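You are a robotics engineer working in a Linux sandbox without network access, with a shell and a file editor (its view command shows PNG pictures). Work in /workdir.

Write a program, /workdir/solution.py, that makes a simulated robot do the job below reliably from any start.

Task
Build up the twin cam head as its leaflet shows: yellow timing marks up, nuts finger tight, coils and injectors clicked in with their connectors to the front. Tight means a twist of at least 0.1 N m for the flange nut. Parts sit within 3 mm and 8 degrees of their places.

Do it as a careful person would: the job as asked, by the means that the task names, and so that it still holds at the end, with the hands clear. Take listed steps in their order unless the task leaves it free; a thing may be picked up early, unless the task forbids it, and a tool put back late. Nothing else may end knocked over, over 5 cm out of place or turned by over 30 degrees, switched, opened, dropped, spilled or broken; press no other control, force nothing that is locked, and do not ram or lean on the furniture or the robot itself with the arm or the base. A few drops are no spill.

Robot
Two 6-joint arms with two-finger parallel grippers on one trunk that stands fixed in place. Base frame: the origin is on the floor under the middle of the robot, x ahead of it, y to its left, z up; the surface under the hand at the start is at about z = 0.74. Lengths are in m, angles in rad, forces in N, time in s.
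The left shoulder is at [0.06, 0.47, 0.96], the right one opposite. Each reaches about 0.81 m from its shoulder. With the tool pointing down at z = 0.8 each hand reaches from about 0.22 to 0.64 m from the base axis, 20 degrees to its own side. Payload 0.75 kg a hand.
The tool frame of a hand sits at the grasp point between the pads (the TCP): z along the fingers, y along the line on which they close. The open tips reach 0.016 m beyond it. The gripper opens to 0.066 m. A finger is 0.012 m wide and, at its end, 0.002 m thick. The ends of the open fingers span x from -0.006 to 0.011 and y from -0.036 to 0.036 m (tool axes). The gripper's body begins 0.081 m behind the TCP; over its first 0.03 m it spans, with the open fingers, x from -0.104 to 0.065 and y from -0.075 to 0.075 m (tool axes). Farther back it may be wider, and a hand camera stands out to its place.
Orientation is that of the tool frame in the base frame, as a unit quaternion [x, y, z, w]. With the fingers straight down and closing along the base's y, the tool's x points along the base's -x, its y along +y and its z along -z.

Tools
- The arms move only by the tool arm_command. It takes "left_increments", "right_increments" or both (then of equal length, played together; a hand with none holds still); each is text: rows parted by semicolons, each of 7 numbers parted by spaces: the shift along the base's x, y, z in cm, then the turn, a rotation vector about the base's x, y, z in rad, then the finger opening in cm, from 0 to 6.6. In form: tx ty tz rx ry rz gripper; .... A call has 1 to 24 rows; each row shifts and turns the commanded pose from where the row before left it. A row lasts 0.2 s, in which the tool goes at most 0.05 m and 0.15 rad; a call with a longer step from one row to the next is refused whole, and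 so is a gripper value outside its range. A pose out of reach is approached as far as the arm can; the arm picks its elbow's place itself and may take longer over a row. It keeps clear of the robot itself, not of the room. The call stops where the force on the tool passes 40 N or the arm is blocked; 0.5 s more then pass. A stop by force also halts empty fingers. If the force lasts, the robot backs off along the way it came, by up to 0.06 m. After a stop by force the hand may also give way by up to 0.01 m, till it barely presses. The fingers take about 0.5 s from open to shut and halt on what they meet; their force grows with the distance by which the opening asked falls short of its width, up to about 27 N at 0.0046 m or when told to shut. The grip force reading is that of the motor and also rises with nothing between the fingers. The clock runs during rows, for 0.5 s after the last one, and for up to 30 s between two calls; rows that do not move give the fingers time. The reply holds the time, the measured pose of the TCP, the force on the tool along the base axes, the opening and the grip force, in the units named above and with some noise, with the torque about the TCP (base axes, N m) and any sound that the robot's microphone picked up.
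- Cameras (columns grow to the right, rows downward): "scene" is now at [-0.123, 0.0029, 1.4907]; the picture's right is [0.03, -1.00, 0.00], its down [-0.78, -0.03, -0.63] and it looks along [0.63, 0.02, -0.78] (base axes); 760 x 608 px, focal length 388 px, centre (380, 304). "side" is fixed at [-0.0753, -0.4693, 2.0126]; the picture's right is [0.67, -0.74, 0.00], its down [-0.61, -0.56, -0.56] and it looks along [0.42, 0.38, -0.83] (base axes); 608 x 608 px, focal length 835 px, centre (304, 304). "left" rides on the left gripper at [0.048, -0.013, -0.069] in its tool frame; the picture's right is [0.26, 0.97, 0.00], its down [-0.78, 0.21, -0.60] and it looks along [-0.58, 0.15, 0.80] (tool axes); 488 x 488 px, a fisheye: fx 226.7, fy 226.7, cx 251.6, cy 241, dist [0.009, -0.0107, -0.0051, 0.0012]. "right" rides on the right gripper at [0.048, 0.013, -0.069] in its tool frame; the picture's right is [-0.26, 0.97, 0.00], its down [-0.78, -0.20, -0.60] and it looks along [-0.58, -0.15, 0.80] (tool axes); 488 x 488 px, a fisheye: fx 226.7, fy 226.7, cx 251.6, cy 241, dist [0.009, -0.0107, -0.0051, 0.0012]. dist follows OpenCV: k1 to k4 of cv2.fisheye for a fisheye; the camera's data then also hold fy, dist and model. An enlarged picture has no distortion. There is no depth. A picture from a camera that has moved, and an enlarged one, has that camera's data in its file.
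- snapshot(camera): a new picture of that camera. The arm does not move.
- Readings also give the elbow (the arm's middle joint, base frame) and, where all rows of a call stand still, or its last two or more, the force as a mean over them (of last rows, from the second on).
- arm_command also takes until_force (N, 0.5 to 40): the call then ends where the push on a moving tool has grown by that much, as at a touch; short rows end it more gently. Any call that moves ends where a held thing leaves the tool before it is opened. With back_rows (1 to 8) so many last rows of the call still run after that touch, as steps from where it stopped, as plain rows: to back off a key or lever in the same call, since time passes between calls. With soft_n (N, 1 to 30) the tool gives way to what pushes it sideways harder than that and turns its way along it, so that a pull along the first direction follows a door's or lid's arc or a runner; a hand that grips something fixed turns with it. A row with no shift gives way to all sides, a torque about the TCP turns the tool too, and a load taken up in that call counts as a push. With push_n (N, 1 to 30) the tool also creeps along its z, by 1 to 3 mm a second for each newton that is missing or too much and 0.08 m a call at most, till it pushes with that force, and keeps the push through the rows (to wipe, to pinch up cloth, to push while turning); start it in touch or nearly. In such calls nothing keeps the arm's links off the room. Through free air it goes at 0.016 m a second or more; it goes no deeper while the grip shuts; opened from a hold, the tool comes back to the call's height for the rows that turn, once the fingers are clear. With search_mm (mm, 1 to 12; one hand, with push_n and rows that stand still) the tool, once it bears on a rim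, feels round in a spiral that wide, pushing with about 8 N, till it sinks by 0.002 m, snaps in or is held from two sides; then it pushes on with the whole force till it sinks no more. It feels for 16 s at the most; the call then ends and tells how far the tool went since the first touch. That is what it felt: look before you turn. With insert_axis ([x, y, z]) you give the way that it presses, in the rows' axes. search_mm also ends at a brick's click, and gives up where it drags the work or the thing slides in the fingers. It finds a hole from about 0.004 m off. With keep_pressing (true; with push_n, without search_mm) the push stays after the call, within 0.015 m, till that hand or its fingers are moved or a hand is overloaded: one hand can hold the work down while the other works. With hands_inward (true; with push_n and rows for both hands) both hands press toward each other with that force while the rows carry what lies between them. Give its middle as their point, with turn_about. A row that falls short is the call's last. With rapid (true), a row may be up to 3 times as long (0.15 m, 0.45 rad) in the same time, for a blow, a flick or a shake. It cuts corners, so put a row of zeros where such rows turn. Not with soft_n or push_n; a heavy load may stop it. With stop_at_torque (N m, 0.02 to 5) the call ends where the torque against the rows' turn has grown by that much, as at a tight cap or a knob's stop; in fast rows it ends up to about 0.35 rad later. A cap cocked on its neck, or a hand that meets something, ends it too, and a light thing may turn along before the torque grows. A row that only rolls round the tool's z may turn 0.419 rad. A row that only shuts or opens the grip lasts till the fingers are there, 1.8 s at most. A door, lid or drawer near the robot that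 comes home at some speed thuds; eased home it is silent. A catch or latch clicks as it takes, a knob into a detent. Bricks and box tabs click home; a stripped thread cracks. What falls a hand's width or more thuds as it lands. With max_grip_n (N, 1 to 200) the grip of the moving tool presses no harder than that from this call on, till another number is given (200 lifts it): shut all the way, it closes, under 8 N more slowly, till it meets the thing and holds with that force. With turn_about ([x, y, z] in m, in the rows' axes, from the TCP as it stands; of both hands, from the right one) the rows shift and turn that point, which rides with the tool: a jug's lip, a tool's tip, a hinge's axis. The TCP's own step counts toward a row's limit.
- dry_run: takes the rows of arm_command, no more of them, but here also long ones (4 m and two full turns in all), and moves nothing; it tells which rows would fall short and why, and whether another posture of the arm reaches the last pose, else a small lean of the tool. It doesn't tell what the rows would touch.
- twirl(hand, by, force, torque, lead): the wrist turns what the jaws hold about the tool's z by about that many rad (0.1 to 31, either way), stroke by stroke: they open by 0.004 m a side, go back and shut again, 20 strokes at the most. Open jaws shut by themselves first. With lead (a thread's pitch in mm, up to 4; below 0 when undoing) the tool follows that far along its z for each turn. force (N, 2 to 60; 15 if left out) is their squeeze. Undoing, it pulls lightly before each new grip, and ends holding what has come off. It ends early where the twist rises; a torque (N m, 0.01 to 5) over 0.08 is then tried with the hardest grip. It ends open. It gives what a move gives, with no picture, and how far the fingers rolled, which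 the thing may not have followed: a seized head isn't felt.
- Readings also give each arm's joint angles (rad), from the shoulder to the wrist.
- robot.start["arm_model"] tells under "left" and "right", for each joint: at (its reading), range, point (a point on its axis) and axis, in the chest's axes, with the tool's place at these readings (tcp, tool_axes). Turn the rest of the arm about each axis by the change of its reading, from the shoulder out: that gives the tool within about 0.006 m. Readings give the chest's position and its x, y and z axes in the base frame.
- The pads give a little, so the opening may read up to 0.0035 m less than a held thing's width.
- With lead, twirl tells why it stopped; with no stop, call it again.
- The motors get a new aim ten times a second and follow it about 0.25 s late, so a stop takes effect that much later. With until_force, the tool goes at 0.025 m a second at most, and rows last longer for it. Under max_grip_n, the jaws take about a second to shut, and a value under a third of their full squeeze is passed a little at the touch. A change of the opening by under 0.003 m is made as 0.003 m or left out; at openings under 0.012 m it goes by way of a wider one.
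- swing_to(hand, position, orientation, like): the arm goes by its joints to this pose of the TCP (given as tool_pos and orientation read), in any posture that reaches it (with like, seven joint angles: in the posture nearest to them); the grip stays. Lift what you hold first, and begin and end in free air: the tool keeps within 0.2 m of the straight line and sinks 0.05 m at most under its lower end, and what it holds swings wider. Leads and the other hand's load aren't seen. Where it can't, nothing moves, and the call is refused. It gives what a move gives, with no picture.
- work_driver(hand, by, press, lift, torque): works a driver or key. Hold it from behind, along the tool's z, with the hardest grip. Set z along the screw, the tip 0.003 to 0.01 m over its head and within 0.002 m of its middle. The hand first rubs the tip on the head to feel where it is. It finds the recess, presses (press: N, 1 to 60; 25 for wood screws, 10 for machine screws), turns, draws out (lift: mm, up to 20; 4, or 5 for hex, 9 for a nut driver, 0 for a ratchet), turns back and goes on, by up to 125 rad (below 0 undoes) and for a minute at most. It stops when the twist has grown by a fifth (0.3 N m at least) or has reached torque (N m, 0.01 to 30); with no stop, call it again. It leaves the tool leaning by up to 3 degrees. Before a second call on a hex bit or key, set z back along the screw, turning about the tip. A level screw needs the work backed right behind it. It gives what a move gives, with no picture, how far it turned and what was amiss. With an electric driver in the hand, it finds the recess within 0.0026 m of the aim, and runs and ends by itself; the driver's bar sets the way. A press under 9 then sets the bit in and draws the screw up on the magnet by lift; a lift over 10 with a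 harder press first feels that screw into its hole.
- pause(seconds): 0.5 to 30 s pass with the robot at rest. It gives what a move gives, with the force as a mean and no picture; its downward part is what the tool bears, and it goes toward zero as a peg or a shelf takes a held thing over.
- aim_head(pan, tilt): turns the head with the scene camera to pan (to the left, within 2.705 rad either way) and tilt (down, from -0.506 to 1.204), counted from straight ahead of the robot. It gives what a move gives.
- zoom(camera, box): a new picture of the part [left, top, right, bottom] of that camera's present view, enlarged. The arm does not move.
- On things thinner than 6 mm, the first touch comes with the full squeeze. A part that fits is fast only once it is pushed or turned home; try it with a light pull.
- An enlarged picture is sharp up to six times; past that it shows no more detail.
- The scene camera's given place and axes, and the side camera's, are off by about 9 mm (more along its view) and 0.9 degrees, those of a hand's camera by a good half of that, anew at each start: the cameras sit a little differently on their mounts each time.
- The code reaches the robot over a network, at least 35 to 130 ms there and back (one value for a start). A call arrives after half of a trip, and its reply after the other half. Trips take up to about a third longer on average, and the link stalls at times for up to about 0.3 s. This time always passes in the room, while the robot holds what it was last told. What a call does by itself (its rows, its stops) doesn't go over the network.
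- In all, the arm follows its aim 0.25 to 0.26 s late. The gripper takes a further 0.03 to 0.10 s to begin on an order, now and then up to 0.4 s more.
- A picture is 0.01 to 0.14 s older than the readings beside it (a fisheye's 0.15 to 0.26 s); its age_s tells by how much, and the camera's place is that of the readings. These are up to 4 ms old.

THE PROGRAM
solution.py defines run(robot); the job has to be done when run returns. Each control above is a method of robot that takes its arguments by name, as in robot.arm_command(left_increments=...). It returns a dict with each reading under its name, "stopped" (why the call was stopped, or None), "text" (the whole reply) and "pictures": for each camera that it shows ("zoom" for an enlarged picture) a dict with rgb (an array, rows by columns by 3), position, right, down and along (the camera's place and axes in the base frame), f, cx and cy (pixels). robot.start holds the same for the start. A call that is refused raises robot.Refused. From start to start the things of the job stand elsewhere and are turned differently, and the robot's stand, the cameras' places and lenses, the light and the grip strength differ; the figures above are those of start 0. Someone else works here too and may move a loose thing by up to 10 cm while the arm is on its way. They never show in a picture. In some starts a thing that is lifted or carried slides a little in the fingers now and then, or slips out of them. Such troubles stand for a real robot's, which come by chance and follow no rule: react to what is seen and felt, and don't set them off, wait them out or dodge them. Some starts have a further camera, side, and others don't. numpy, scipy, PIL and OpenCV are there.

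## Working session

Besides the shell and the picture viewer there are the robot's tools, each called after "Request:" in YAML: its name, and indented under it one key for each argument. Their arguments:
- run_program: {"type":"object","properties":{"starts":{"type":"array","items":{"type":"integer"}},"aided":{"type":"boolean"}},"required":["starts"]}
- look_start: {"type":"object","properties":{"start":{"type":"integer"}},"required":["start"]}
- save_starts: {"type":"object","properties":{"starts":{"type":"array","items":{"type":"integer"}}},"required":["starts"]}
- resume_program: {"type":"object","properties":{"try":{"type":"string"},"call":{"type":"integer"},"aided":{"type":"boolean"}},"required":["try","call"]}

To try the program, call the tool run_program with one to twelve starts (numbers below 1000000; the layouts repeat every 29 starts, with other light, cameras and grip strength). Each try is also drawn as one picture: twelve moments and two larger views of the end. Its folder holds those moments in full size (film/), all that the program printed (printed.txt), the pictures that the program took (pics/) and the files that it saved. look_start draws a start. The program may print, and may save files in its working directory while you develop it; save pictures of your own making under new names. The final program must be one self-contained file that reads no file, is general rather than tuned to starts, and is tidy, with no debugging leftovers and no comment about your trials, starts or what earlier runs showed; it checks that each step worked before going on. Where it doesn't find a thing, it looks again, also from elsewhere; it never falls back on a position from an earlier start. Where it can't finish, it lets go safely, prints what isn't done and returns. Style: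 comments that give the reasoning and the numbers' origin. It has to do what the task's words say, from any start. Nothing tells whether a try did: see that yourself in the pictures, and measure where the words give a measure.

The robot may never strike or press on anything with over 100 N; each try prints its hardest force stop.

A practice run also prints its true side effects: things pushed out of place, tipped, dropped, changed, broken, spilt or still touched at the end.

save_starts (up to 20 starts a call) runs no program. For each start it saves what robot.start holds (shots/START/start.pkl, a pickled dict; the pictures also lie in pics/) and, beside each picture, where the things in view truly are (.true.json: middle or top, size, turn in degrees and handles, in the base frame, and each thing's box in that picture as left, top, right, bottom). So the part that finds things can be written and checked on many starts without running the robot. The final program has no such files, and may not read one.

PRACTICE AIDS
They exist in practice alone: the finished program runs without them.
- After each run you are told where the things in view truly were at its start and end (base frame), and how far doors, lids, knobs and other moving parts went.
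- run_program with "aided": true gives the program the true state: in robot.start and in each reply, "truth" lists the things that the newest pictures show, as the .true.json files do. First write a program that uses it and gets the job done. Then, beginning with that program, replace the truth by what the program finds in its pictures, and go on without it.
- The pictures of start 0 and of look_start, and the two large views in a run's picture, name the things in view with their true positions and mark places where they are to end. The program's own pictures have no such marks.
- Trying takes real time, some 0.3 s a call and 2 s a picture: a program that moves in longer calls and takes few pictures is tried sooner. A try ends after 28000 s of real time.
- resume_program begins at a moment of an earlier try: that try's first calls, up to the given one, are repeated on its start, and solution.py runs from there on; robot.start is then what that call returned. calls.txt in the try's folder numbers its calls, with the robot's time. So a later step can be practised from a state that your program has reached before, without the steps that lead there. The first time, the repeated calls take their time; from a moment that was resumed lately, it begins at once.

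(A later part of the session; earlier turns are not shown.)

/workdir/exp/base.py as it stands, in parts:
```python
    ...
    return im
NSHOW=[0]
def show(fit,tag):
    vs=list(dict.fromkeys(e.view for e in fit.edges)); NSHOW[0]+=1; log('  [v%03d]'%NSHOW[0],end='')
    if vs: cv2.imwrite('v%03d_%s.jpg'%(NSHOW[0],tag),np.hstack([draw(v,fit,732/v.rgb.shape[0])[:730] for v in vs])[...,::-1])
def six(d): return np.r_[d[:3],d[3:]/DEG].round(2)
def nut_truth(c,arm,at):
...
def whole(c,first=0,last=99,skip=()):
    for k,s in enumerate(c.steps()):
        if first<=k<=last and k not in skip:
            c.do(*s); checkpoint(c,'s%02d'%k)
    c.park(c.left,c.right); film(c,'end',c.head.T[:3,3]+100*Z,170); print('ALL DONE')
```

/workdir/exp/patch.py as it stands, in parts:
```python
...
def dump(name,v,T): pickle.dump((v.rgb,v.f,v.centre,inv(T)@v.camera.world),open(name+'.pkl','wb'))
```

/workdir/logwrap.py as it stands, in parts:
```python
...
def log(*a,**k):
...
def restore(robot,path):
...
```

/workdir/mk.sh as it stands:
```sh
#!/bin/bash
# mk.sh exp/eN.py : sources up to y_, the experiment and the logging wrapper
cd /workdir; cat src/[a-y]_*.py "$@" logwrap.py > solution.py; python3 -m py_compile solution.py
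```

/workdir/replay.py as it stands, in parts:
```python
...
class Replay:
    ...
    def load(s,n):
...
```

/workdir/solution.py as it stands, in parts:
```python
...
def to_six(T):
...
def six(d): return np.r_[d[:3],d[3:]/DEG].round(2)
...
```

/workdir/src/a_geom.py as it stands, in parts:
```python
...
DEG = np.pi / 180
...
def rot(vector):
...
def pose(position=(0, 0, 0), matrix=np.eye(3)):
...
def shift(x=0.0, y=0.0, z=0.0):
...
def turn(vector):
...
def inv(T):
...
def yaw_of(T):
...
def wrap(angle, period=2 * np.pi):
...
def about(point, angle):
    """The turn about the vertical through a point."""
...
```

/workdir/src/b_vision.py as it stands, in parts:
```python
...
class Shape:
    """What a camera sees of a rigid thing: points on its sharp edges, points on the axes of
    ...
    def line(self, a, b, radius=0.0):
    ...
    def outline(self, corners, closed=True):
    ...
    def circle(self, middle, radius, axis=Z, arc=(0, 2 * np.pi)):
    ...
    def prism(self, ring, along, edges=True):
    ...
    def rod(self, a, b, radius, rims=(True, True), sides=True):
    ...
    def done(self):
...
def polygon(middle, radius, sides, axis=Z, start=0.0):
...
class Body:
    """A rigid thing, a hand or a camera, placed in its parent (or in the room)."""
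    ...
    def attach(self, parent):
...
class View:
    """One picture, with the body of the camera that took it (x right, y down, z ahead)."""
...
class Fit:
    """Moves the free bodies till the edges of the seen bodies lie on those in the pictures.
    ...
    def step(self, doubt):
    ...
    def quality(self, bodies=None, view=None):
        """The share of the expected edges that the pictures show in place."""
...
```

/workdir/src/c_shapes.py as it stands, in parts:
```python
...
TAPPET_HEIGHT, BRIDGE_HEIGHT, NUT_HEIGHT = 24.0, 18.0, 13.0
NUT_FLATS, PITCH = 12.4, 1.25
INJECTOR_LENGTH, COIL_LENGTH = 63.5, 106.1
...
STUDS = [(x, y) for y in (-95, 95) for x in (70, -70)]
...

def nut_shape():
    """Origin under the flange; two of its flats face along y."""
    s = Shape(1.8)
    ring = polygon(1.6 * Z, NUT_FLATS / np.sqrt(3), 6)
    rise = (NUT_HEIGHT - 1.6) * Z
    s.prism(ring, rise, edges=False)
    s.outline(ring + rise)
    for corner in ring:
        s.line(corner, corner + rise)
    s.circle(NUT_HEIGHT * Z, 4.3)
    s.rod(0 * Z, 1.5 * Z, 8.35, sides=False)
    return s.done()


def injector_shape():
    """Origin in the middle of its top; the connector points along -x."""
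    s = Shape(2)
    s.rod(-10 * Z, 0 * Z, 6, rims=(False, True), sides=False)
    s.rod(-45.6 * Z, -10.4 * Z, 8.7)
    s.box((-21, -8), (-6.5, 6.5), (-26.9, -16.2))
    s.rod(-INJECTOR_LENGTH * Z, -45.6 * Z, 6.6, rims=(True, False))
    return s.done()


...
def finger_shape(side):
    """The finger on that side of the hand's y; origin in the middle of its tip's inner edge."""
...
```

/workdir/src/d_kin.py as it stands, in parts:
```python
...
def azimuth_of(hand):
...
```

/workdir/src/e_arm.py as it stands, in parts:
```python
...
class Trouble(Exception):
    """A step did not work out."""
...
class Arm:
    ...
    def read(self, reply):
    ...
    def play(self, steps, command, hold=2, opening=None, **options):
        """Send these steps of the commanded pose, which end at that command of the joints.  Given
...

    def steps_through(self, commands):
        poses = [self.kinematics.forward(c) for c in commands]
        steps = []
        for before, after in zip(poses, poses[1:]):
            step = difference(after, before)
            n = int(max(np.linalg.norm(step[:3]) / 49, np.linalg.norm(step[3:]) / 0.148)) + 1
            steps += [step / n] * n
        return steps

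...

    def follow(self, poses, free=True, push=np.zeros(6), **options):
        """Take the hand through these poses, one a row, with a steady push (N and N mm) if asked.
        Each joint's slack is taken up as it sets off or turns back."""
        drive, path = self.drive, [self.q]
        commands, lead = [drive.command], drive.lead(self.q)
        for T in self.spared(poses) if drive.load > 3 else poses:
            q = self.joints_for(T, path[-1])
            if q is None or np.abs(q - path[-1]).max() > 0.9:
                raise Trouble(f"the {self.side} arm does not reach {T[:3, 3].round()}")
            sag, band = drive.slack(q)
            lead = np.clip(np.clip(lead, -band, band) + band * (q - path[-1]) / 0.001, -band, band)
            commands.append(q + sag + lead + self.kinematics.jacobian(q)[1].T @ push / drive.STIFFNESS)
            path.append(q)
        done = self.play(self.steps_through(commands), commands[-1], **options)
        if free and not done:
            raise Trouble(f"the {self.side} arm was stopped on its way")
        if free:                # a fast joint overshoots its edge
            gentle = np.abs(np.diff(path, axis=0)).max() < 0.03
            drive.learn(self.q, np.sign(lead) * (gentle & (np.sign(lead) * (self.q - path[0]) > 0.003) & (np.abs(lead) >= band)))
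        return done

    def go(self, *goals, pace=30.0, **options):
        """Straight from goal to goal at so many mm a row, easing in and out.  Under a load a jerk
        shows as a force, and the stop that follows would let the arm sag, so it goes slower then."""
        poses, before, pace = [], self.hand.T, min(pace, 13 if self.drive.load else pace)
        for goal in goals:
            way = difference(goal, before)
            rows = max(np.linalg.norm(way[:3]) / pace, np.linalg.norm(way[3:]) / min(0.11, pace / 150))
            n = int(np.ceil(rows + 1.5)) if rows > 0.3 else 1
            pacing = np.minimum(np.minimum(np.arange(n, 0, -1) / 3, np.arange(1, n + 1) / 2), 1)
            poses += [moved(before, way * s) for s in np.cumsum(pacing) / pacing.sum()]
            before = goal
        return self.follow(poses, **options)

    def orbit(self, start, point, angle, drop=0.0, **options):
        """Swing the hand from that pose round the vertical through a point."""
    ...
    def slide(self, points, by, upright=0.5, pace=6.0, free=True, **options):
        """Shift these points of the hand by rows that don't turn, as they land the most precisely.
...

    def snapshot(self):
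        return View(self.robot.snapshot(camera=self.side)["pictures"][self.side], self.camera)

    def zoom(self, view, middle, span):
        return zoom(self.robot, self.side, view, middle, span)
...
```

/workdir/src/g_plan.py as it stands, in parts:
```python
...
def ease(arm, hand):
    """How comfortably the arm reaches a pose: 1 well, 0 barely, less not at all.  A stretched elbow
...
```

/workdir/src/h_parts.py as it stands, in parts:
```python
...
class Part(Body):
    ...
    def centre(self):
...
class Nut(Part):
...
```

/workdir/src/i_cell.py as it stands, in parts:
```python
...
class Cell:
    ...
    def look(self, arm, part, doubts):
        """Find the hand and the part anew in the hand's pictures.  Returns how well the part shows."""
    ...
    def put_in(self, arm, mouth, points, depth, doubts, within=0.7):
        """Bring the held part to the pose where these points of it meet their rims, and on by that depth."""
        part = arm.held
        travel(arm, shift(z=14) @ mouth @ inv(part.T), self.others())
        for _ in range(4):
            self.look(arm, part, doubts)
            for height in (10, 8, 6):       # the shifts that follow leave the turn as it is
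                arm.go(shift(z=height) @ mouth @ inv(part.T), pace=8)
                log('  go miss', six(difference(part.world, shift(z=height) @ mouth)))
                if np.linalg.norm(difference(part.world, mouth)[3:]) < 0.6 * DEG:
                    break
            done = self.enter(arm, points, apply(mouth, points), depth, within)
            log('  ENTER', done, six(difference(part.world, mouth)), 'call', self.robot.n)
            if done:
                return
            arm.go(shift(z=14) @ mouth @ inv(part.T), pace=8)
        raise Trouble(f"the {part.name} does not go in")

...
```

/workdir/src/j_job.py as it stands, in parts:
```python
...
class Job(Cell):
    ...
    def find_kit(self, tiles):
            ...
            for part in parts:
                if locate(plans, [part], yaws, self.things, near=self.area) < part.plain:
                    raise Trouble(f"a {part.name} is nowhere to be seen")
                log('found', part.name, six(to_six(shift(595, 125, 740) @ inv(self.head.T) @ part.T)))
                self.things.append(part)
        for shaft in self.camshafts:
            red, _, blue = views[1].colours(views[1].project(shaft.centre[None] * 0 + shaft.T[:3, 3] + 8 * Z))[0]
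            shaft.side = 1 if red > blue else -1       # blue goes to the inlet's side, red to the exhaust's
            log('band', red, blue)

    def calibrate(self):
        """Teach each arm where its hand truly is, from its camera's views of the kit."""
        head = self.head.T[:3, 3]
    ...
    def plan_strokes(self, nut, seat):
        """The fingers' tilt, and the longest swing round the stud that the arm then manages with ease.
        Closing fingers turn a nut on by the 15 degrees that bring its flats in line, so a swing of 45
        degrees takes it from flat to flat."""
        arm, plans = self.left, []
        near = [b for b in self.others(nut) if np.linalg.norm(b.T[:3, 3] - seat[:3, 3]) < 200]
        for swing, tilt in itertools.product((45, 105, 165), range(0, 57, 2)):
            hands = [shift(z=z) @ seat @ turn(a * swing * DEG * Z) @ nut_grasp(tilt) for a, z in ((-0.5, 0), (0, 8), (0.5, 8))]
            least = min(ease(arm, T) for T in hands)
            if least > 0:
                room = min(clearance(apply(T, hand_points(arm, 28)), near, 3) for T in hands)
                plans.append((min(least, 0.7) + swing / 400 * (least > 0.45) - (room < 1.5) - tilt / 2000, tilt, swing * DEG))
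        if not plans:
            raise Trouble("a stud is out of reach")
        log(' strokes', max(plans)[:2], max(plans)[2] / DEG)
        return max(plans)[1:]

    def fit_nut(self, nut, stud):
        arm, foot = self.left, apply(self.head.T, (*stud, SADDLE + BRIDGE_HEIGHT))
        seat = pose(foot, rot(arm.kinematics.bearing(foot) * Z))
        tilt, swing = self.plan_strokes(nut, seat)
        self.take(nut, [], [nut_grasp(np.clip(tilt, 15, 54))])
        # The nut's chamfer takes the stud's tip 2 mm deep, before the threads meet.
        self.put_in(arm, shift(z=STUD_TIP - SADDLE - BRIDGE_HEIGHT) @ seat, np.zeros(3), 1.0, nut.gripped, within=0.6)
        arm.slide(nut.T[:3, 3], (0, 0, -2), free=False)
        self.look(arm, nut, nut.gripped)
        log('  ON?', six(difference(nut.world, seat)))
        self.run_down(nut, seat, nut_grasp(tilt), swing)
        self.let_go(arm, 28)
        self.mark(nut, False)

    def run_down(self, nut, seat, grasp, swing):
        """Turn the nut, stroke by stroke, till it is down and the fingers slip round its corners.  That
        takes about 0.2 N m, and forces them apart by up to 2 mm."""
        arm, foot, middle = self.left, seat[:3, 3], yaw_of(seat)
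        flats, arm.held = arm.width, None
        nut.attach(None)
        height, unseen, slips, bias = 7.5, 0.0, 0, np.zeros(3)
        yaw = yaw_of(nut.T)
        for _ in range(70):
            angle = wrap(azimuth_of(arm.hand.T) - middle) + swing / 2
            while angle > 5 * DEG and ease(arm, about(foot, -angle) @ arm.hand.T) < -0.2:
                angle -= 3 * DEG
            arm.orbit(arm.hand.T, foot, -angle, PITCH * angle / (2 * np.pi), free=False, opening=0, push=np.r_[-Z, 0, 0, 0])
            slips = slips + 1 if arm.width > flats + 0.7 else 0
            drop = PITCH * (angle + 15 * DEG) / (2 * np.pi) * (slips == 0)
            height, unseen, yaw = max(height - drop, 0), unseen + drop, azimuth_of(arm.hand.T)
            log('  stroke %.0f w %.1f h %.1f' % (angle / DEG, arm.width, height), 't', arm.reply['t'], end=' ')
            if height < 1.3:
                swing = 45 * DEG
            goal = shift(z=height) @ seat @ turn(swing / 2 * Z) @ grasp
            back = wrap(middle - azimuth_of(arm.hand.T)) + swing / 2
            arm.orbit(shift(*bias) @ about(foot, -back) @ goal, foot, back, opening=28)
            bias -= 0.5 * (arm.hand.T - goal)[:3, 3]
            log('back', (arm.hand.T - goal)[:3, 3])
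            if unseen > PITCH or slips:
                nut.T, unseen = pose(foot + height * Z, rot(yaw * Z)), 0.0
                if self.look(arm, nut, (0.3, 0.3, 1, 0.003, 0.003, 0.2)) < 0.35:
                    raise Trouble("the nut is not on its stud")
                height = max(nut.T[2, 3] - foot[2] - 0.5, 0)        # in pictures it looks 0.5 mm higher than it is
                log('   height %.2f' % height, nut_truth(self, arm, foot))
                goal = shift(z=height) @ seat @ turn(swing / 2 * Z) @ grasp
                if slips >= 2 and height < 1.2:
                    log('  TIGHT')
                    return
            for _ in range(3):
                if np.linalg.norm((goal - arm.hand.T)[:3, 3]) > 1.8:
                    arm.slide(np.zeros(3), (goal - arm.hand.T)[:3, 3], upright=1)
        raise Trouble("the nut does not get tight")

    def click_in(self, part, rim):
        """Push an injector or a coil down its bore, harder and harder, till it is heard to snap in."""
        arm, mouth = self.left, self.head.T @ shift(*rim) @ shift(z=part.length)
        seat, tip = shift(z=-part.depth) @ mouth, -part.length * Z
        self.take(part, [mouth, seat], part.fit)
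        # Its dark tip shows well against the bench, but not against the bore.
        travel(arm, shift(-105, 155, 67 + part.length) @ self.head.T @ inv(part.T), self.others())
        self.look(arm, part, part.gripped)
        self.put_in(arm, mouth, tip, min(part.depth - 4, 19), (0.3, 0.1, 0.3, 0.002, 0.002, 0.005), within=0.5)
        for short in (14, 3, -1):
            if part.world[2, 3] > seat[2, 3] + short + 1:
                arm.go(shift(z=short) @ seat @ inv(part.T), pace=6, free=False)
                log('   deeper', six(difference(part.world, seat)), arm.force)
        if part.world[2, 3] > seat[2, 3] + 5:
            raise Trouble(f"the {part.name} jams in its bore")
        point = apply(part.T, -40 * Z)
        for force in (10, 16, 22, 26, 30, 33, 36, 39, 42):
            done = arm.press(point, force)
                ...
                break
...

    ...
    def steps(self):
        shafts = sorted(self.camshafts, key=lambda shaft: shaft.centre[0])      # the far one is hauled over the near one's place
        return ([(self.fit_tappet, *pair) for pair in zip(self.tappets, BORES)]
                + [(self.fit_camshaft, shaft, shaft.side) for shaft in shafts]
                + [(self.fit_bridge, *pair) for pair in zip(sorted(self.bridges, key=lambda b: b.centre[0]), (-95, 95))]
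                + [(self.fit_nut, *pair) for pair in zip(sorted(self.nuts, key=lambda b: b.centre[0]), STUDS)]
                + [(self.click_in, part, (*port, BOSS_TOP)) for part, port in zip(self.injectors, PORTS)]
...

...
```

View /workdir/tmp/a.jpg

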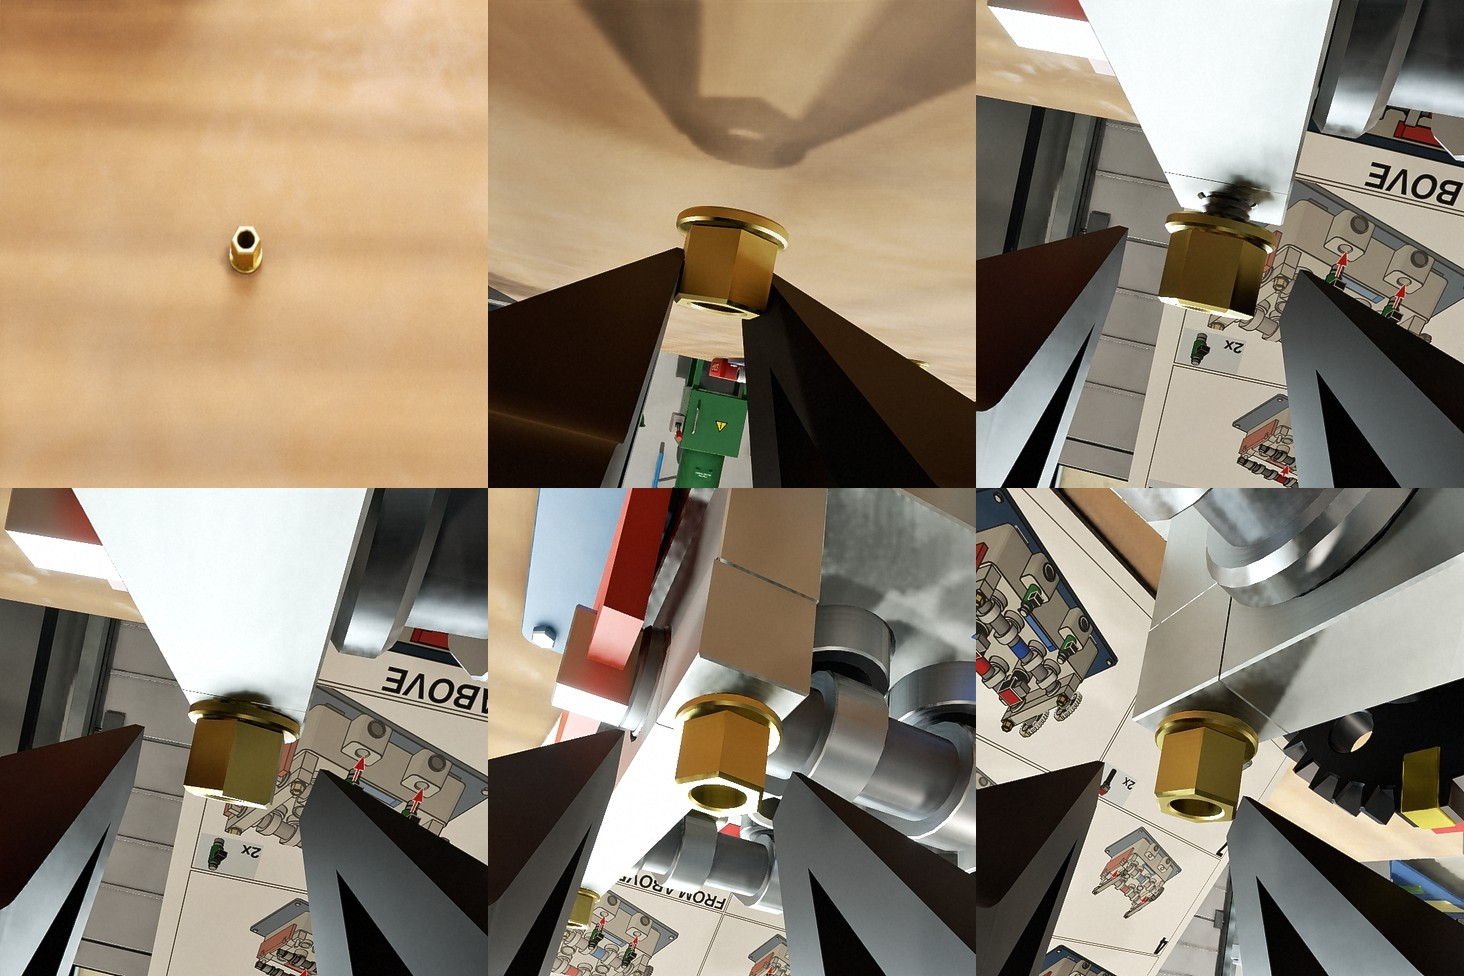

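```bash
cd /workdir && cat > sub.py <<'E'
def sub(f,a,b):
    s=open(f).read(); assert s.count(a)==1,(f,a,s.count(a)); open(f,'w').write(s.replace(a,b))
def between(f,a,b,new):
    s=open(f).read(); i=s.index(a); j=s.index(b,i) if b else len(s); open(f,'w').write(s[:i]+new+s[j:])
E
python3 - <<'E'
from sub import *
between('src/c_shapes.py','def nut_shape','def injector_shape','''def nut_shape():
    """Origin under the flange; two of its flats face along y."""
    s = Shape(1.8)
    ring = polygon(2.3 * Z, NUT_FLATS / np.sqrt(3), 6)
    rise = (NUT_HEIGHT - 2.6) * Z
    s.prism(ring, rise, edges=False)
    s.outline(ring * (0.97, 0.97, 1) + rise)
    for corner in ring:
        s.line(corner, corner + rise)
    s.circle(NUT_HEIGHT * Z, 4.3)
    s.rod(0.2 * Z, 1.5 * Z, 8.6, sides=False)
    return s.done()


''')
sub('src/c_shapes.py','NUT_FLATS, PITCH = 12.4, 1.25','NUT_FLATS, PITCH = 13.0, 1.25')
sub('src/e_arm.py','''    def snapshot(self):
''','''    def snapshot(self):
        """The picture is a quarter of a second old, so the arm must have come to rest first."""
        self.read(self.robot.pause(seconds=0.5))
''')
sub('src/e_arm.py','''    def steps_through(self, commands):''','''    def steps_through(self, commands, longest=49):''')
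sub('src/e_arm.py','''np.linalg.norm(step[:3]) / 49,''','''np.linalg.norm(step[:3]) / longest,''')
sub('src/e_arm.py','''push=np.zeros(6), **options):''','''push=np.zeros(6), longest=49, **options):''')
sub('src/e_arm.py','''done = self.play(self.steps_through(commands), commands[-1], **options)
        if free and not''','''done = self.play(self.steps_through(commands, longest), commands[-1], **options)
        if free and not''')
sub('src/e_arm.py','''        return self.follow(poses, **options)

    def orbit''','''        return self.follow(poses, longest=49 if self.drive.load > 3 else min(49, 1.6 * pace), **options)

    def orbit''')
sub('src/i_cell.py','''            arm.go(shift(z=14) @ mouth @ inv(part.T), pace=8)
        raise''','''            arm.go(shift(z=14) @ mouth @ inv(part.T), pace=5, free=False)
        raise''')
sub('src/j_job.py','itertools.product((45, 105, 165), range(0, 57, 2))','itertools.product((45, 105), range(20, 57, 2))')
sub('src/j_job.py','np.clip(tilt, 15, 54)','min(tilt, 54)')
between('src/j_job.py','    def run_down','    def click_in','''    def run_down(self, nut, seat, grasp, swing):
        """Turn the nut, stroke by stroke, till it is down and stays put while the fingers are dragged
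        round its corners.  That takes about 0.2 N m, and forces them apart by up to 2 mm."""
        arm, foot, middle = self.left, seat[:3, 3], yaw_of(seat)
        flats, arm.held = arm.width, None
        nut.attach(None)
        height, unseen, seen, stuck, bias = 7.5, 0.0, None, [], np.zeros(3)
        for count in range(90):
            # The last strokes end at two angles in turn: a nut that follows them can't look unmoved.
            last = height < 0.7
            angle = wrap(azimuth_of(arm.hand.T) - middle) + swing / 2 - 14 * DEG * (last and count % 2)
            while angle > 5 * DEG and ease(arm, about(foot, -angle) @ arm.hand.T) < -0.2:
                angle -= 3 * DEG
            arm.orbit(arm.hand.T, foot, -angle, PITCH * angle / (2 * np.pi), free=False, opening=0, push=np.r_[-Z, 0, 0, 0])
            forced, drop, yaw = arm.width > flats + 0.7, PITCH * (angle + 15 * DEG) / (2 * np.pi), azimuth_of(arm.hand.T)
            height, unseen = max(height - drop, 0), unseen + drop
            log('  stroke %.0f w %.1f h %.1f' % (angle / DEG, arm.width, height), 't', arm.reply['t'], end=' ')
            if height < 1.0:
                swing = 45 * DEG
            goal = shift(z=height) @ seat @ turn(swing / 2 * Z) @ grasp
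            back = wrap(middle - azimuth_of(arm.hand.T)) + swing / 2
            arm.orbit(about(foot, -back) @ shift(*bias) @ goal, foot, back, opening=28)
            bias = np.clip(bias - 0.4 * (arm.hand.T - goal)[:3, 3], -2, 2)
            log('back', (arm.hand.T - goal)[:3, 3])
            if unseen > PITCH or forced or last:
                nut.T, unseen = pose(foot + height * Z, rot(yaw * Z)), 0.0
                if self.look(arm, nut, (0.3, 0.3, 0.7, 0.003, 0.003, 0.25)) < 0.35:
                    raise Trouble("the nut is not on its stud")
                height = max(height + np.clip(nut.T[2, 3] - foot[2] - height, -0.7, 0.7), 0)
                unmoved = last and seen is not None and abs(wrap(yaw_of(nut.T) - seen, 60 * DEG)) < 5 * DEG
                stuck, seen = stuck + [forced] if unmoved else [], yaw_of(nut.T)
                log('   height %.2f seen %.2f yaw %.0f' % (height, nut.T[2, 3] - foot[2], seen / DEG), stuck, nut_truth(self, arm, foot))
                goal = shift(z=height) @ seat @ turn(swing / 2 * Z) @ grasp
                if len(stuck) >= 2 and any(stuck):
                    log('  TIGHT')
                    return
            for _ in range(3):
                if np.linalg.norm((goal - arm.hand.T)[:3, 3]) > 1.8:
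                    arm.slide(np.zeros(3), (goal - arm.hand.T)[:3, 3], upright=1)
        raise Trouble("the nut does not get tight")

''')
sub('exp/base.py','''    if vs: cv2''','''    if vs and DUMP and tag in DUMP:
        v=vs[-1]; b=[e.body for e in fit.edges if e.body.name==tag and e.body in fit.free]
        if b: pickle.dump(dict(pic=dict(rgb=v.rgb,f=v.f,cx=v.centre[0],cy=v.centre[1],dist=v.dist,model='fisheye' if v.dist is not None else ''),cam=v.camera.world,part=b[0].world,
            fingers=[f.world for a in (CELL[0].left,CELL[0].right) for f in a.fingers]),open('d%03d_%s.pkl'%(NSHOW[0],tag),'wb'))
    if vs: cv2''')
sub('exp/base.py','NSHOW=[0]','NSHOW=[0]; DUMP=(); CELL=[None]')
sub('exp/base.py','''    for k,s in''','''    CELL[0]=c
    for k,s in''')
E
cat > exp/r1.py <<'E'
DUMP=('nut','injector','coil')
def experiment(robot):
    c=restore(robot,'/workdir/runs/042_start0/ck_s14.pkl')
    for n in c.nuts: n.shape=Nut.shape
    whole(c,15)
E
./mk.sh exp/base.py exp/r1.py
```

```text
(no output)
```

Request:
resume_program:
  try: "042_start0"
  call: 984
  aided: true

```text
start 0: the program ran to its end; ended at 1943 s after 5 calls; force stops 1, the hardest at 40 N; side effects: none; picture: runs/043_start0/film.png
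truly, at the start (base frame, m): bucket tappet middle [0.525, 0.325, 0.755], turned -90.0 degrees; bucket tappet middle [0.525, 0.377, 0.755], turned -90.0 degrees; bucket tappet middle [0.525, 0.429, 0.755], turned -90.0 degrees; bucket tappet middle [0.525, 0.481, 0.755], turned -90.0 degrees; bucket tappet middle [0.581, 0.325, 0.755], turned -90.0 degrees; bucket tappet middle [0.581, 0.377, 0.755], turned -90.0 degrees; bucket tappet middle [0.581, 0.429, 0.755], turned -90.0 degrees; bucket tappet middle [0.581, 0.481, 0.755], turned -90.0 degrees; blue banded camshaft middle [0.619, -0.18, 0.773], turned -90.0 degrees; red banded camshaft middle [0.683, -0.18, 0.773], turned -90.0 degrees; bearing bridge middle [0.46, -0.064, 0.749], turned -8.0 degrees; bearing bridge middle [0.545, -0.1, 0.749], turned 2.0 degrees; flange nut middle [0.435, -0.249, 0.746], turned -79.0 degrees; flange nut middle [0.452, -0.297, 0.746], turned -50.0 degrees; flange nut middle [0.5, -0.233, 0.746], turned -56.0 degrees; flange nut middle [0.385, -0.308, 0.746], turned -127.0 degrees
truly, at the end (base frame, m): bucket tappet middle [0.55, 0.063, 0.823], turned -90.0 degrees; bucket tappet middle [0.55, 0.099, 0.823], turned -165.0 degrees; bucket tappet middle [0.55, 0.151, 0.823], turned -119.0 degrees; bucket tappet middle [0.55, 0.187, 0.823], turned -179.0 degrees; bucket tappet middle [0.64, 0.063, 0.823], turned -75.0 degrees; bucket tappet middle [0.64, 0.099, 0.823], turned -104.0 degrees; bucket tappet middle [0.64, 0.151, 0.823], turned -149.0 degrees; bucket tappet middle [0.64, 0.187, 0.823], turned -105.0 degrees; blue banded camshaft middle [0.55, 0.13, 0.85], turned -90.0 degrees; red banded camshaft middle [0.64, 0.13, 0.85], turned -90.0 degrees; bearing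 bridge middle [0.596, 0.03, 0.859], turned 90.0 degrees; bearing bridge middle [0.594, 0.22, 0.859], turned 90.0 degrees; flange nut middle [0.525, 0.03, 0.875], turned 32.0 degrees; flange nut middle [0.665, 0.22, 0.875], turned 76.0 degrees; flange nut middle [0.5, -0.233, 0.746], turned -56.0 degrees; flange nut middle [0.665, 0.03, 0.875], turned -73.0 degrees
trouble: fit_nut (-70, 95) no hand can get at the nut call 986
trouble: fit_nut (-70, 95) no hand can get at the nut call 987
trouble: fit_nut (-70, 95) no hand can get at the nut call 988
trouble: fit_nut (-70, 95) no hand can get at the nut call 989
Traceback (most recent call last):
  File "solution.py", line 1983, in run
    try: experiment(Logged(robot))
         ~~~~~~~~~~^^^^^^^^^^^^^^^
  File "solution.py", line 1961, in experiment
    whole(c,15)
    ~~~~~^^^^^^
  File "solution.py", line 1955, in whole
    c.do(*s); checkpoint(c,'s%02d'%k)
    ~~~~^^^^
  File "solution.py", line 1922, in do
    raise Trouble(f"the {part.name} could not be fitted")
<run_path>.Trouble: the nut could not be fitted
```

```bash
cd /workdir && head -6 runs/043_start0/log.txt | cut -c1-200; cat > t3.py <<'E'
from solution import *
class R: pass
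c=restore(R(),f'runs/042_start0/ck_s14.pkl'); arm=c.right
for n in c.nuts: n.shape=Nut.shape; print(six(to_six(n.T)))
n=sorted(c.nuts,key=lambda b:b.centre[0]); 
E
python3 t3.py
```

```text
===== fit_nut (-70, 95) attempt 0 t 1934.4 call 984
  [v001]  spot nut 0.71 [ 0.11 -0.36  0.    0.02  0.01 -2.2 ]
 strokes (0.9524999999999999, 20) 105.0
 grasp nut left merit -1.01 tool [ 0.34  0.   -0.94] [3.72 0.   5.59]
 grasp nut right merit -1.04 tool [ 0.  0. -1.] [0.  0.  3.5]
TROUBLE no hand can get at the nut
[ 500.92 -232.86  740.     -0.     -0.    -24.38]
[660.6  222.46 868.57  -0.02   0.01 -13.68]
[522.91  31.04 868.6    0.01  -0.02 -55.01]
[662.91  32.67 868.5   -0.02  -0.06 -40.35]
```

```bash
cd /workdir && python3 - <<'E'
from sub import *
sub('src/j_job.py','''        shafts = sorted(self.camshafts, key=lambda shaft: shaft.centre[0])      # the far one is hauled over the near one's place
''','')
sub('src/j_job.py','for shaft in shafts]','for shaft in self.camshafts]')
sub('src/j_job.py','zip(sorted(self.bridges, key=lambda b: b.centre[0]), (-95, 95))','zip(self.bridges, (-95, 95))')
sub('src/j_job.py','zip(sorted(self.nuts, key=lambda b: b.centre[0]), STUDS)','zip(self.nuts, STUDS)')
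sub('src/j_job.py','''            log('band', red, blue)
''','''            log('band', red, blue)
        for parts in (self.camshafts, self.bridges, self.nuts):     # the near ones lie in the way of the far ones
            parts.sort(key=lambda part: part.centre[0])
''')
E
cat > exp/r1.py <<'E'
DUMP=('nut','injector','coil')
def experiment(robot):
    c=restore(robot,'/workdir/runs/042_start0/ck_s14.pkl')
    for n in c.nuts: n.shape=Nut.shape
    c.nuts.sort(key=lambda n:-n.centre[2])
    whole(c,15)
E
./mk.sh exp/base.py exp/r1.py
```

```text
(no output)
```

Request:
resume_program:
  try: "042_start0"
  call: 984
  aided: true

```text
start 0: the program ran to its end; ended at 2354 s after 205 calls; force stops 0; side effects: none; picture: runs/044_start0/film.png
truly, at the start (base frame, m): bucket tappet middle [0.525, 0.325, 0.755], turned -90.0 degrees; bucket tappet middle [0.525, 0.377, 0.755], turned -90.0 degrees; bucket tappet middle [0.525, 0.429, 0.755], turned -90.0 degrees; bucket tappet middle [0.525, 0.481, 0.755], turned -90.0 degrees; bucket tappet middle [0.581, 0.325, 0.755], turned -90.0 degrees; bucket tappet middle [0.581, 0.377, 0.755], turned -90.0 degrees; bucket tappet middle [0.581, 0.429, 0.755], turned -90.0 degrees; bucket tappet middle [0.581, 0.481, 0.755], turned -90.0 degrees; blue banded camshaft middle [0.619, -0.18, 0.773], turned -90.0 degrees; red banded camshaft middle [0.683, -0.18, 0.773], turned -90.0 degrees; bearing bridge middle [0.46, -0.064, 0.749], turned -8.0 degrees; bearing bridge middle [0.545, -0.1, 0.749], turned 2.0 degrees; flange nut middle [0.435, -0.249, 0.746], turned -79.0 degrees; flange nut middle [0.452, -0.297, 0.746], turned -50.0 degrees; flange nut middle [0.5, -0.233, 0.746], turned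 -56.0 degrees; flange nut middle [0.385, -0.308, 0.746], turned -127.0 degrees
truly, at the end (base frame, m): bucket tappet middle [0.55, 0.063, 0.823], turned -90.0 degrees; bucket tappet middle [0.55, 0.099, 0.823], turned -165.0 degrees; bucket tappet middle [0.55, 0.151, 0.823], turned -119.0 degrees; bucket tappet middle [0.55, 0.187, 0.823], turned -179.0 degrees; bucket tappet middle [0.64, 0.063, 0.823], turned -75.0 degrees; bucket tappet middle [0.64, 0.099, 0.823], turned -104.0 degrees; bucket tappet middle [0.64, 0.151, 0.823], turned -149.0 degrees; bucket tappet middle [0.64, 0.187, 0.823], turned -105.0 degrees; blue banded camshaft middle [0.55, 0.13, 0.85], turned -90.0 degrees; red banded camshaft middle [0.64, 0.13, 0.85], turned -90.0 degrees; bearing bridge middle [0.596, 0.03, 0.859], turned 90.0 degrees; bearing bridge middle [0.594, 0.22, 0.859], turned 90.0 degrees; flange nut middle [0.525, 0.03, 0.875], turned 32.0 degrees; flange nut middle [0.665, 0.22, 0.875], turned 76.0 degrees; flange nut middle [0.525, 0.22, 0.875], turned -63.0 degrees; flange nut middle [0.665, 0.03, 0.875], turned -73.0 degrees
trouble: fit_nut (-70, 95) the fingers missed the nut call 997
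trouble: fit_nut (-70, 95) the fingers missed the nut call 1010
trouble: fit_nut (-70, 95) the fingers missed the nut call 1023
Traceback (most recent call last):
  File "solution.py", line 1985, in run
    try: experiment(Logged(robot))
         ~~~~~~~~~~^^^^^^^^^^^^^^^
  File "solution.py", line 1963, in experiment
    whole(c,15)
    ~~~~~^^^^^^
  File "solution.py", line 1956, in whole
    c.do(*s); checkpoint(c,'s%02d'%k)
    ~~~~^^^^
  File "solution.py", line 1915, in do
    return step(part, place)
  File "solution.py", line 1875, in click_in
    self.take(part, [mouth, seat], part.fit)
    ~~~~~~~~~^^^^^^^^^^^^^^^^^^^^^^^^^^^^^^^
  File "solution.py", line 1611, in take
    self.hand_over(part)
    ~~~~~~~~~~~~~~^^^^^^
  File "solution.py", line 1596, in hand_over
    grasp, merit = self.best_grasp(arm, part, [part.T, spot], part.fetch)
                                                              ^^^^^^^^^^
AttributeError: 'Injector' object has no attribute 'fetch'. Did you mean: 'reach'?
```

```bash
cd /workdir && cat > lg.sh <<'E'
#!/bin/bash
# lg.sh RUN : compact log
grep -v "candidate" runs/$1/log.txt | sed 's/np.float64//g; s/np.True_/T/g; s/np.False_/F/g; s/array//g' | cut -c1-135 | awk '/^  stroke [0-9].*back/{printf "%s/%s/%s ",$2,$4,$6; next}{print}' | cut -c1-240
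E
chmod +x lg.sh; ./lg.sh 044_start0 | head -90
```

```text
===== fit_nut (-70, 95) attempt 0 t 1934.4 call 984
  [v001]  spot nut 0.81 [-0.   -0.07 -0.   -0.02  0.    0.6 ]
 strokes (0.9524999999999999, 20) 105.0
 grasp nut left merit -1.04 tool [ 0.34  0.   -0.94] [3.72 0.   5.59]
 grasp nut right merit 0.82 tool [ 0.  0. -1.] [0.  0.  3.5]
  [v002]  look nut marks None part 0.52 0.60 [ 0.56  0.19 -0.21  0.04 -0.03 -0.73] hand [-0.1  -0.03  2.   -0.38 -0.02 -0.02]
  at [-0.81 -0.41 -0.41  0.41 -0.69  0.19]
  grip 16.1 [-0.85 -0.26 -0.5   0.48 -0.66  0.15] 26.4
TROUBLE the fingers missed the nut
===== fit_nut (-70, 95) attempt 1 t 1955.7 call 997
  [v003]  spot nut 0.76 [ 0.08 -0.85 -0.   -0.01  0.    0.24]
 strokes (0.9524999999999999, 20) 105.0
 grasp nut left merit -1.05 tool [ 0.34  0.   -0.94] [3.72 0.   5.59]
 grasp nut right merit 0.81 tool [ 0.  0. -1.] [0.  0.  3.5]
  [v004]  look nut marks None part 0.51 0.62 [ 0.32  0.42 -0.02  0.01 -0.01 -0.02] hand [-0.01 -0.12  0.18 -0.14  0.01 -0.  ]
  at [ 0.22 -0.23  0.17 -0.06  0.32  0.14]
  grip 15.0 [ 0.31 -0.24  0.18 -0.07  0.3   0.46] 27.0
TROUBLE the fingers missed the nut
===== fit_nut (-70, 95) attempt 2 t 1976.2 call 1010
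  [v005]  spot nut 0.65 [ 3.06  0.67  0.02 -0.    0.   -5.27]
 strokes (0.9524999999999999, 20) 105.0
 grasp nut left merit -1.05 tool [ 0.34  0.   -0.94] [3.72 0.   5.59]
 grasp nut right merit 0.82 tool [ 0.  0. -1.] [0.  0.  3.5]
  [v006]  look nut marks None part 0.47 0.61 [  0.18   0.3    0.    -0.01  -0.   -16.19] hand [ 0.   -0.08 -0.06  0.07  0.03  0.09]
  at [-0.76 -0.31 -0.76 -0.31  0.69  0.28]
  grip 16.1 [ 0.61 -0.18 -0.48 -0.28  0.36  0.38] 27.2
TROUBLE the fingers missed the nut
===== fit_nut (-70, 95) attempt 3 t 1997.3 call 1023
  [v007]  spot nut 0.81 [ 1.05 -0.7  -0.   -0.    0.02 -0.05]
 strokes (0.9524999999999999, 20) 105.0
 grasp nut left merit -1.02 tool [ 0.34  0.   -0.94] [3.72 0.   5.59]
 grasp nut right merit 0.80 tool [ 0.  0. -1.] [0.  0.  3.5]
  [v008]  look nut marks None part 0.47 0.60 [-0.04  0.25  0.03 -0.03  0.02 -0.2 ] hand [ 0.02 -0.08 -0.31  0.22 -0.06  0.01]
  at [-0.48 -0.54  1.1  -0.42  0.7   0.25]
  grip 12.1 [ 2.17 -0.11  1.05 -0.25  0.04  0.35] 26.5
  lifted [ 0.58 -0.   24.   -0.31  0.56  0.36] [ 0.2 -0.9 -4.5] t 2015.9 call 1034
  [v009]  look nut marks 0.64 part 0.74 0.69 [-0.52 -0.05  1.98 -0.44 -1.47 -0.22] hand [ 0.06  0.04 -0.05  0.   -0.01 -0.  ]
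   lower [ 0.    2.18  3.77  0.73 -0.29 -0.07] 2.9
   lower [-0.45  1.9   0.24  0.62 -0.26 -0.05] 2.7
   lower [ 0.47  3.24  0.04  0.27  0.05 -0.08] 5.1
  [v010]  spot nut 0.74 [ 3.03 -2.97  0.   -0.01  0.01 -0.09]
 grasp nut left merit 0.86 tool [ 0.34  0.   -0.94] [3.72 0.   5.59]
 grasp nut left merit 0.86 tool [ 0.34  0.   -0.94] [3.72 0.   5.59]
  [v011]  look nut marks 0.59 part 0.63 0.69 [ 0.05  0.59 -0.1   0.01 -0.08  0.27] hand [ 0.01  0.05  0.7  -0.07  0.18 -0.01]
  at [-0.21  0.02  0.8  -0.23  0.07  0.22]
  grip 12.3 [ 0.36  0.2   0.67 -0.14 -0.08  0.09] 27.4
  lifted [ 0.15  0.69 24.87  0.06 -0.09 -0.05] [ 2.2 -4.4 -4.9] t 2052.7 call 1057
  [v012]  look nut marks 0.73 part 0.72 0.74 [-0.08 -0.07  0.85  0.21  2.23 -0.27] hand [-0.11  0.12  0.06 -0.07 -0.1   0.  ]
  go miss [-0.62 -0.07  0.5  -0.02  0.16  0.18]
   poised [-0.41  0.07  0.89]
   down [ 0.71  0.52 -1.42] 7.7
  ENTER True [ 0.71  0.52 -1.42 -0.71 -1.36  0.62] call 1066
  [v013]  look nut marks 0.73 part 0.63 0.69 [-0.48  0.04  0.07  0.06  2.62 -0.36] hand [ 0.07  0.03  0.09 -0.    0.02 -0.01]
  ON? [0.11 0.5  8.17 0.65 1.06 0.22]
53/12.3/7.3 105/12.3/6.8 105/13.2/6.4   [v014]  look nut marks 0.73 part 0.62 0.65 [-0.34  0.1   0.58 -0.03  0.07 -0.92] hand [-0.1  -0.   -0.17 -0.07 -0.15  0.03]
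   height 7.01 seen 7.01 yaw -82 [] (([-0.,  0., 13.]), 0, 8.0)
105/12.3/6.6 105/12.3/6.2 105/12.1/5.8   [v015]  look nut marks 0.73 part 0.66 0.66 [-0.27  0.05  0.11 -0.04  0.08 -0.02] hand [-0.04 -0.04 -0.13 -0.06 -0.1   0.02]
   height 5.87 seen 5.87 yaw -81 [] (([-0.,  0., 12.]), 0, 9.0)
105/12.3/5.5 105/12.1/5.0 105/12.1/4.6   [v016]  look nut marks 0.74 part 0.65 0.68 [-0.25  0.06 -0.01 -0.02  0.09 -0.41] hand [-0.03 -0.02 -0.13 -0.05 -0.1   0.02]
   height 4.62 seen 4.62 yaw -82 [] (([-0.,  0., 11.]), 0, 9.0)
105/12.3/4.2 105/12.1/3.8 105/12.1/3.4 105/12.3/3.0   [v017]  look nut marks 0.73 part 0.61 0.63 [-0.26 -0.01 -0.03 -0.02  0.06 -1.36] hand [-0.04  0.01 -0.09 -0.07 -0.08  0.01]
   height 2.93 seen 2.93 yaw -82 [] (([-0.,  0.,  9.]), 0, -112.0)
105/12.3/2.5 105/12.1/2.1 105/12.1/1.7 105/12.3/1.3   [v018]  look nut marks 0.74 part 0.54 0.58 [-0.23  0.03 -0.06 -0.    0.09  0.22] hand [-0.07 -0.04 -0.07 -0.04 -0.11  0.02]
   height 1.20 seen 1.20 yaw -81 [] (([-0.,  0.,  8.]), 0, 130.0)
105/12.1/0.8 45/12.1/0.6 31/12.3/0.4   [v019]  look nut marks 0.76 part 0.50 0.57 [-0.23  0.28  0.14  0.01  0.03  4.4 ] hand [-0.    0.    0.04 -0.05 -0.04 -0.01]
   height 0.55 seen 0.55 yaw -32 [] (([-0.,  0.,  7.]), 0, -62.0)
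45/13.9/0.3   [v020]  look nut marks 0.75 part 0.50 0.57 [-0.32  0.24  0.18  0.    0.03 17.89] hand [ 0.05  0.01 -0.04 -0.05 -0.03 -0.01]
   height 0.52 seen 0.52 yaw -33 [True] (([-0.,  0.,  7.]), 0, -63.0)
31/12.5/0.4   [v021]  look nut marks 0.76 part 0.54 0.61 [-0.25  0.29  0.25  0.    0.02  3.83] hand [ 0.06  0.01  0.04 -0.06  0.01 -0.03]
   height 0.61 seen 0.61 yaw -33 [True, False] (([-0.,  0.,  7.]), 0, -63.0)
  TIGHT
== checkpoint s15 call 1150
===== click_in (-100.5, -44, 63.0) attempt 0 t 2295.9 call 1150
 grasp injector left merit 1.00 tool [ 0.42  0.   -0.91] [  3.63   0.   -25.31]
 grasp injector left merit 0.93 tool [ 0.42  0.   -0.91] [  3.63   0.   -25.31]
  [v022]  look injector marks 0.77 part 0.86 0.85 [-0.06  0.06  0.1  -0.1   1.08 -0.84] hand [ 0.09 -0.14 -0.06  0.1  -0.14 -0.04]
  at [-0.63  0.22 -0.8  -0.03 -0.17  0.33]
  grip 16.5 [-0.93  0.19 -0.75 -0.04 -0.01  0.33] 26.8
  lifted [-1.34 -0.19 24.38 -0.13 -0.04  0.36] [-1.  -0.8 -4. ] t 2311.3 call 1160
  [v023]  look injector marks 0.74 part 0.63 0.61 [-0.24 -0.25 -0.02  0.18 -0.88 -0.34] hand [ 0.03 -0.18 -0.22 -0.03 -0.06  0.06]
  [v024]  look injector marks 0.82 part 0.60 0.56 [ 0.11 -0.03 -0.06 -0.02 -0.03  0.03] hand [ 0.06 -0.14 -0.04  0.    0.05  0.04]
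  go miss [0.1  0.01 0.17 0.06 0.16 0.16]
   poised [-0.02  0.1   2.21]
   down [-0.09  0.28 -3.62] 0.7
   down [ 0.25 -0.01 -6.6 ] 1.6
   down [ -0.04   0.4  -10.83] 0.9
   down [ -0.21   0.36 -14.19] 0.8
  ENTER True [  0.67  -0.57 -14.2    0.84   0.79   0.14] call 1178
   deeper [ 0.31 -0.21  0.92 -0.2  -0.14  0.14] [ 9.2 -8.8 -0.9]
   press 10 [ 0.02  0.07  0.7  -0.14 -0.05  0.28] [ 0.9  0.2 13. ] None
```

```bash
cd /workdir && ./lg.sh 044_start0 | tail -n +91; cat > fitnut.py <<'E'
from dev import *
from scipy.optimize import minimize
def shape(F,z0,z1,top,H,rh,rf,f0,f1):
    s=Shape(1.8); ring=polygon(z0*Z,F/np.sqrt(3),6); rise=(z1-z0)*Z
    s.prism(ring,rise,edges=False); s.outline(polygon(H*Z,top/np.sqrt(3),6))
    for c in ring: s.line(c,c+rise)
    s.circle(13*Z,rh); s.rod(f0*Z,f1*Z,rf,sides=False); return s.done()
D=[pickle.load(open(f,'rb')) for f in sorted(glob.glob('runs/044_start0/d*_nut.pkl'))]
items=[]
for d in D:
    v=View(d['pic'],Body('c',d['cam'])); items.append((v,d['part'],[Body('f',T,finger_shape(s)) for T,s in zip(d['fingers'],(-1,1,-1,1))]))
def score(p,verbose=False):
    sh=shape(*p); qs=[];dz=[]
    for v,T,fs in items:
        b=Body('n',T.copy(),sh); f=Fit([v],[b],{b:(0.3,0.3,0.3,0.004,0.004,0.05)},fs,(3,2,1.5,1)); qs.append(f.quality()); dz.append(b.T[2,3]-T[2,3])
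    if verbose: print(np.array(qs),np.array(dz))
    return np.mean(qs)
p=np.array([13,2.3,12.7,12.6,12.7,4.3,8.6,0.2,1.5]); best=score(p,True); print(best)
for step in (0.3,0.15):
  for k in range(len(p)):
    for s in (-1,1):
        while True:
            q=p.copy(); q[k]+=s*step; sc=score(q)
            if sc>best+0.001: p,best=q,sc
            else: break
  print(p,best)
score(p,True)
E
time python3 fitnut.py
```

```text
   press 16 [ 0.3   0.5   0.64 -0.28  0.15  0.51] [ 2.8 -1.7 16.5] None
   press 22 [ 0.74  0.76 -0.28 -0.59  0.53  0.76] [ 5.1 -4.8 20.5] snap
  [v025]  look injector marks 0.81 part 0.61 0.67 [ 0.3   0.17  0.11 -0.22  0.49  0.42] hand [ 0.04 -0.17 -0.11  0.03 -0.02  0.05]
  SEATED? injector 0.61 [ 0.3   0.17  0.11 -0.23  0.48  0.42]
== checkpoint s16 call 1188
===== click_in (-100.5, 44, 63.0) attempt 0 t 2348.6 call 1188
 grasp injector left merit -0.26 tool [ 0.71  0.   -0.71] [  2.83   0.   -24.17]
[0.54 0.54 0.48 0.52 0.73 0.66 0.74 0.65 0.62 0.66 0.66 0.62 0.56 0.52 0.51 0.56] [-0.14 -0.01 -0.02 -0.01  0.14 -0.04  0.08  0.06 -0.01 -0.02 -0.03 -0.   -0.02  0.06  0.07  0.15]
0.5964160827609719
[13.   1.7 12.7 12.  12.7  4.6  8.6  0.2  1.2] 0.718887264239932
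[13.15  1.7  12.7  12.   12.85  4.75  8.6   0.2   1.35] 0.771866515303721
[0.66 0.65 0.63 0.63 0.71 0.76 0.81 0.88 0.86 0.87 0.86 0.86 0.83 0.75 0.8  0.77] [ 0.22  0.38  0.37  0.33  0.28  0.16 -0.19 -0.19 -0.   -0.01 -0.   -0.02  0.01 -0.17 -0.16 -0.19]
real	0m5.490s
user	0m5.424s
sys	0m0.111s
```

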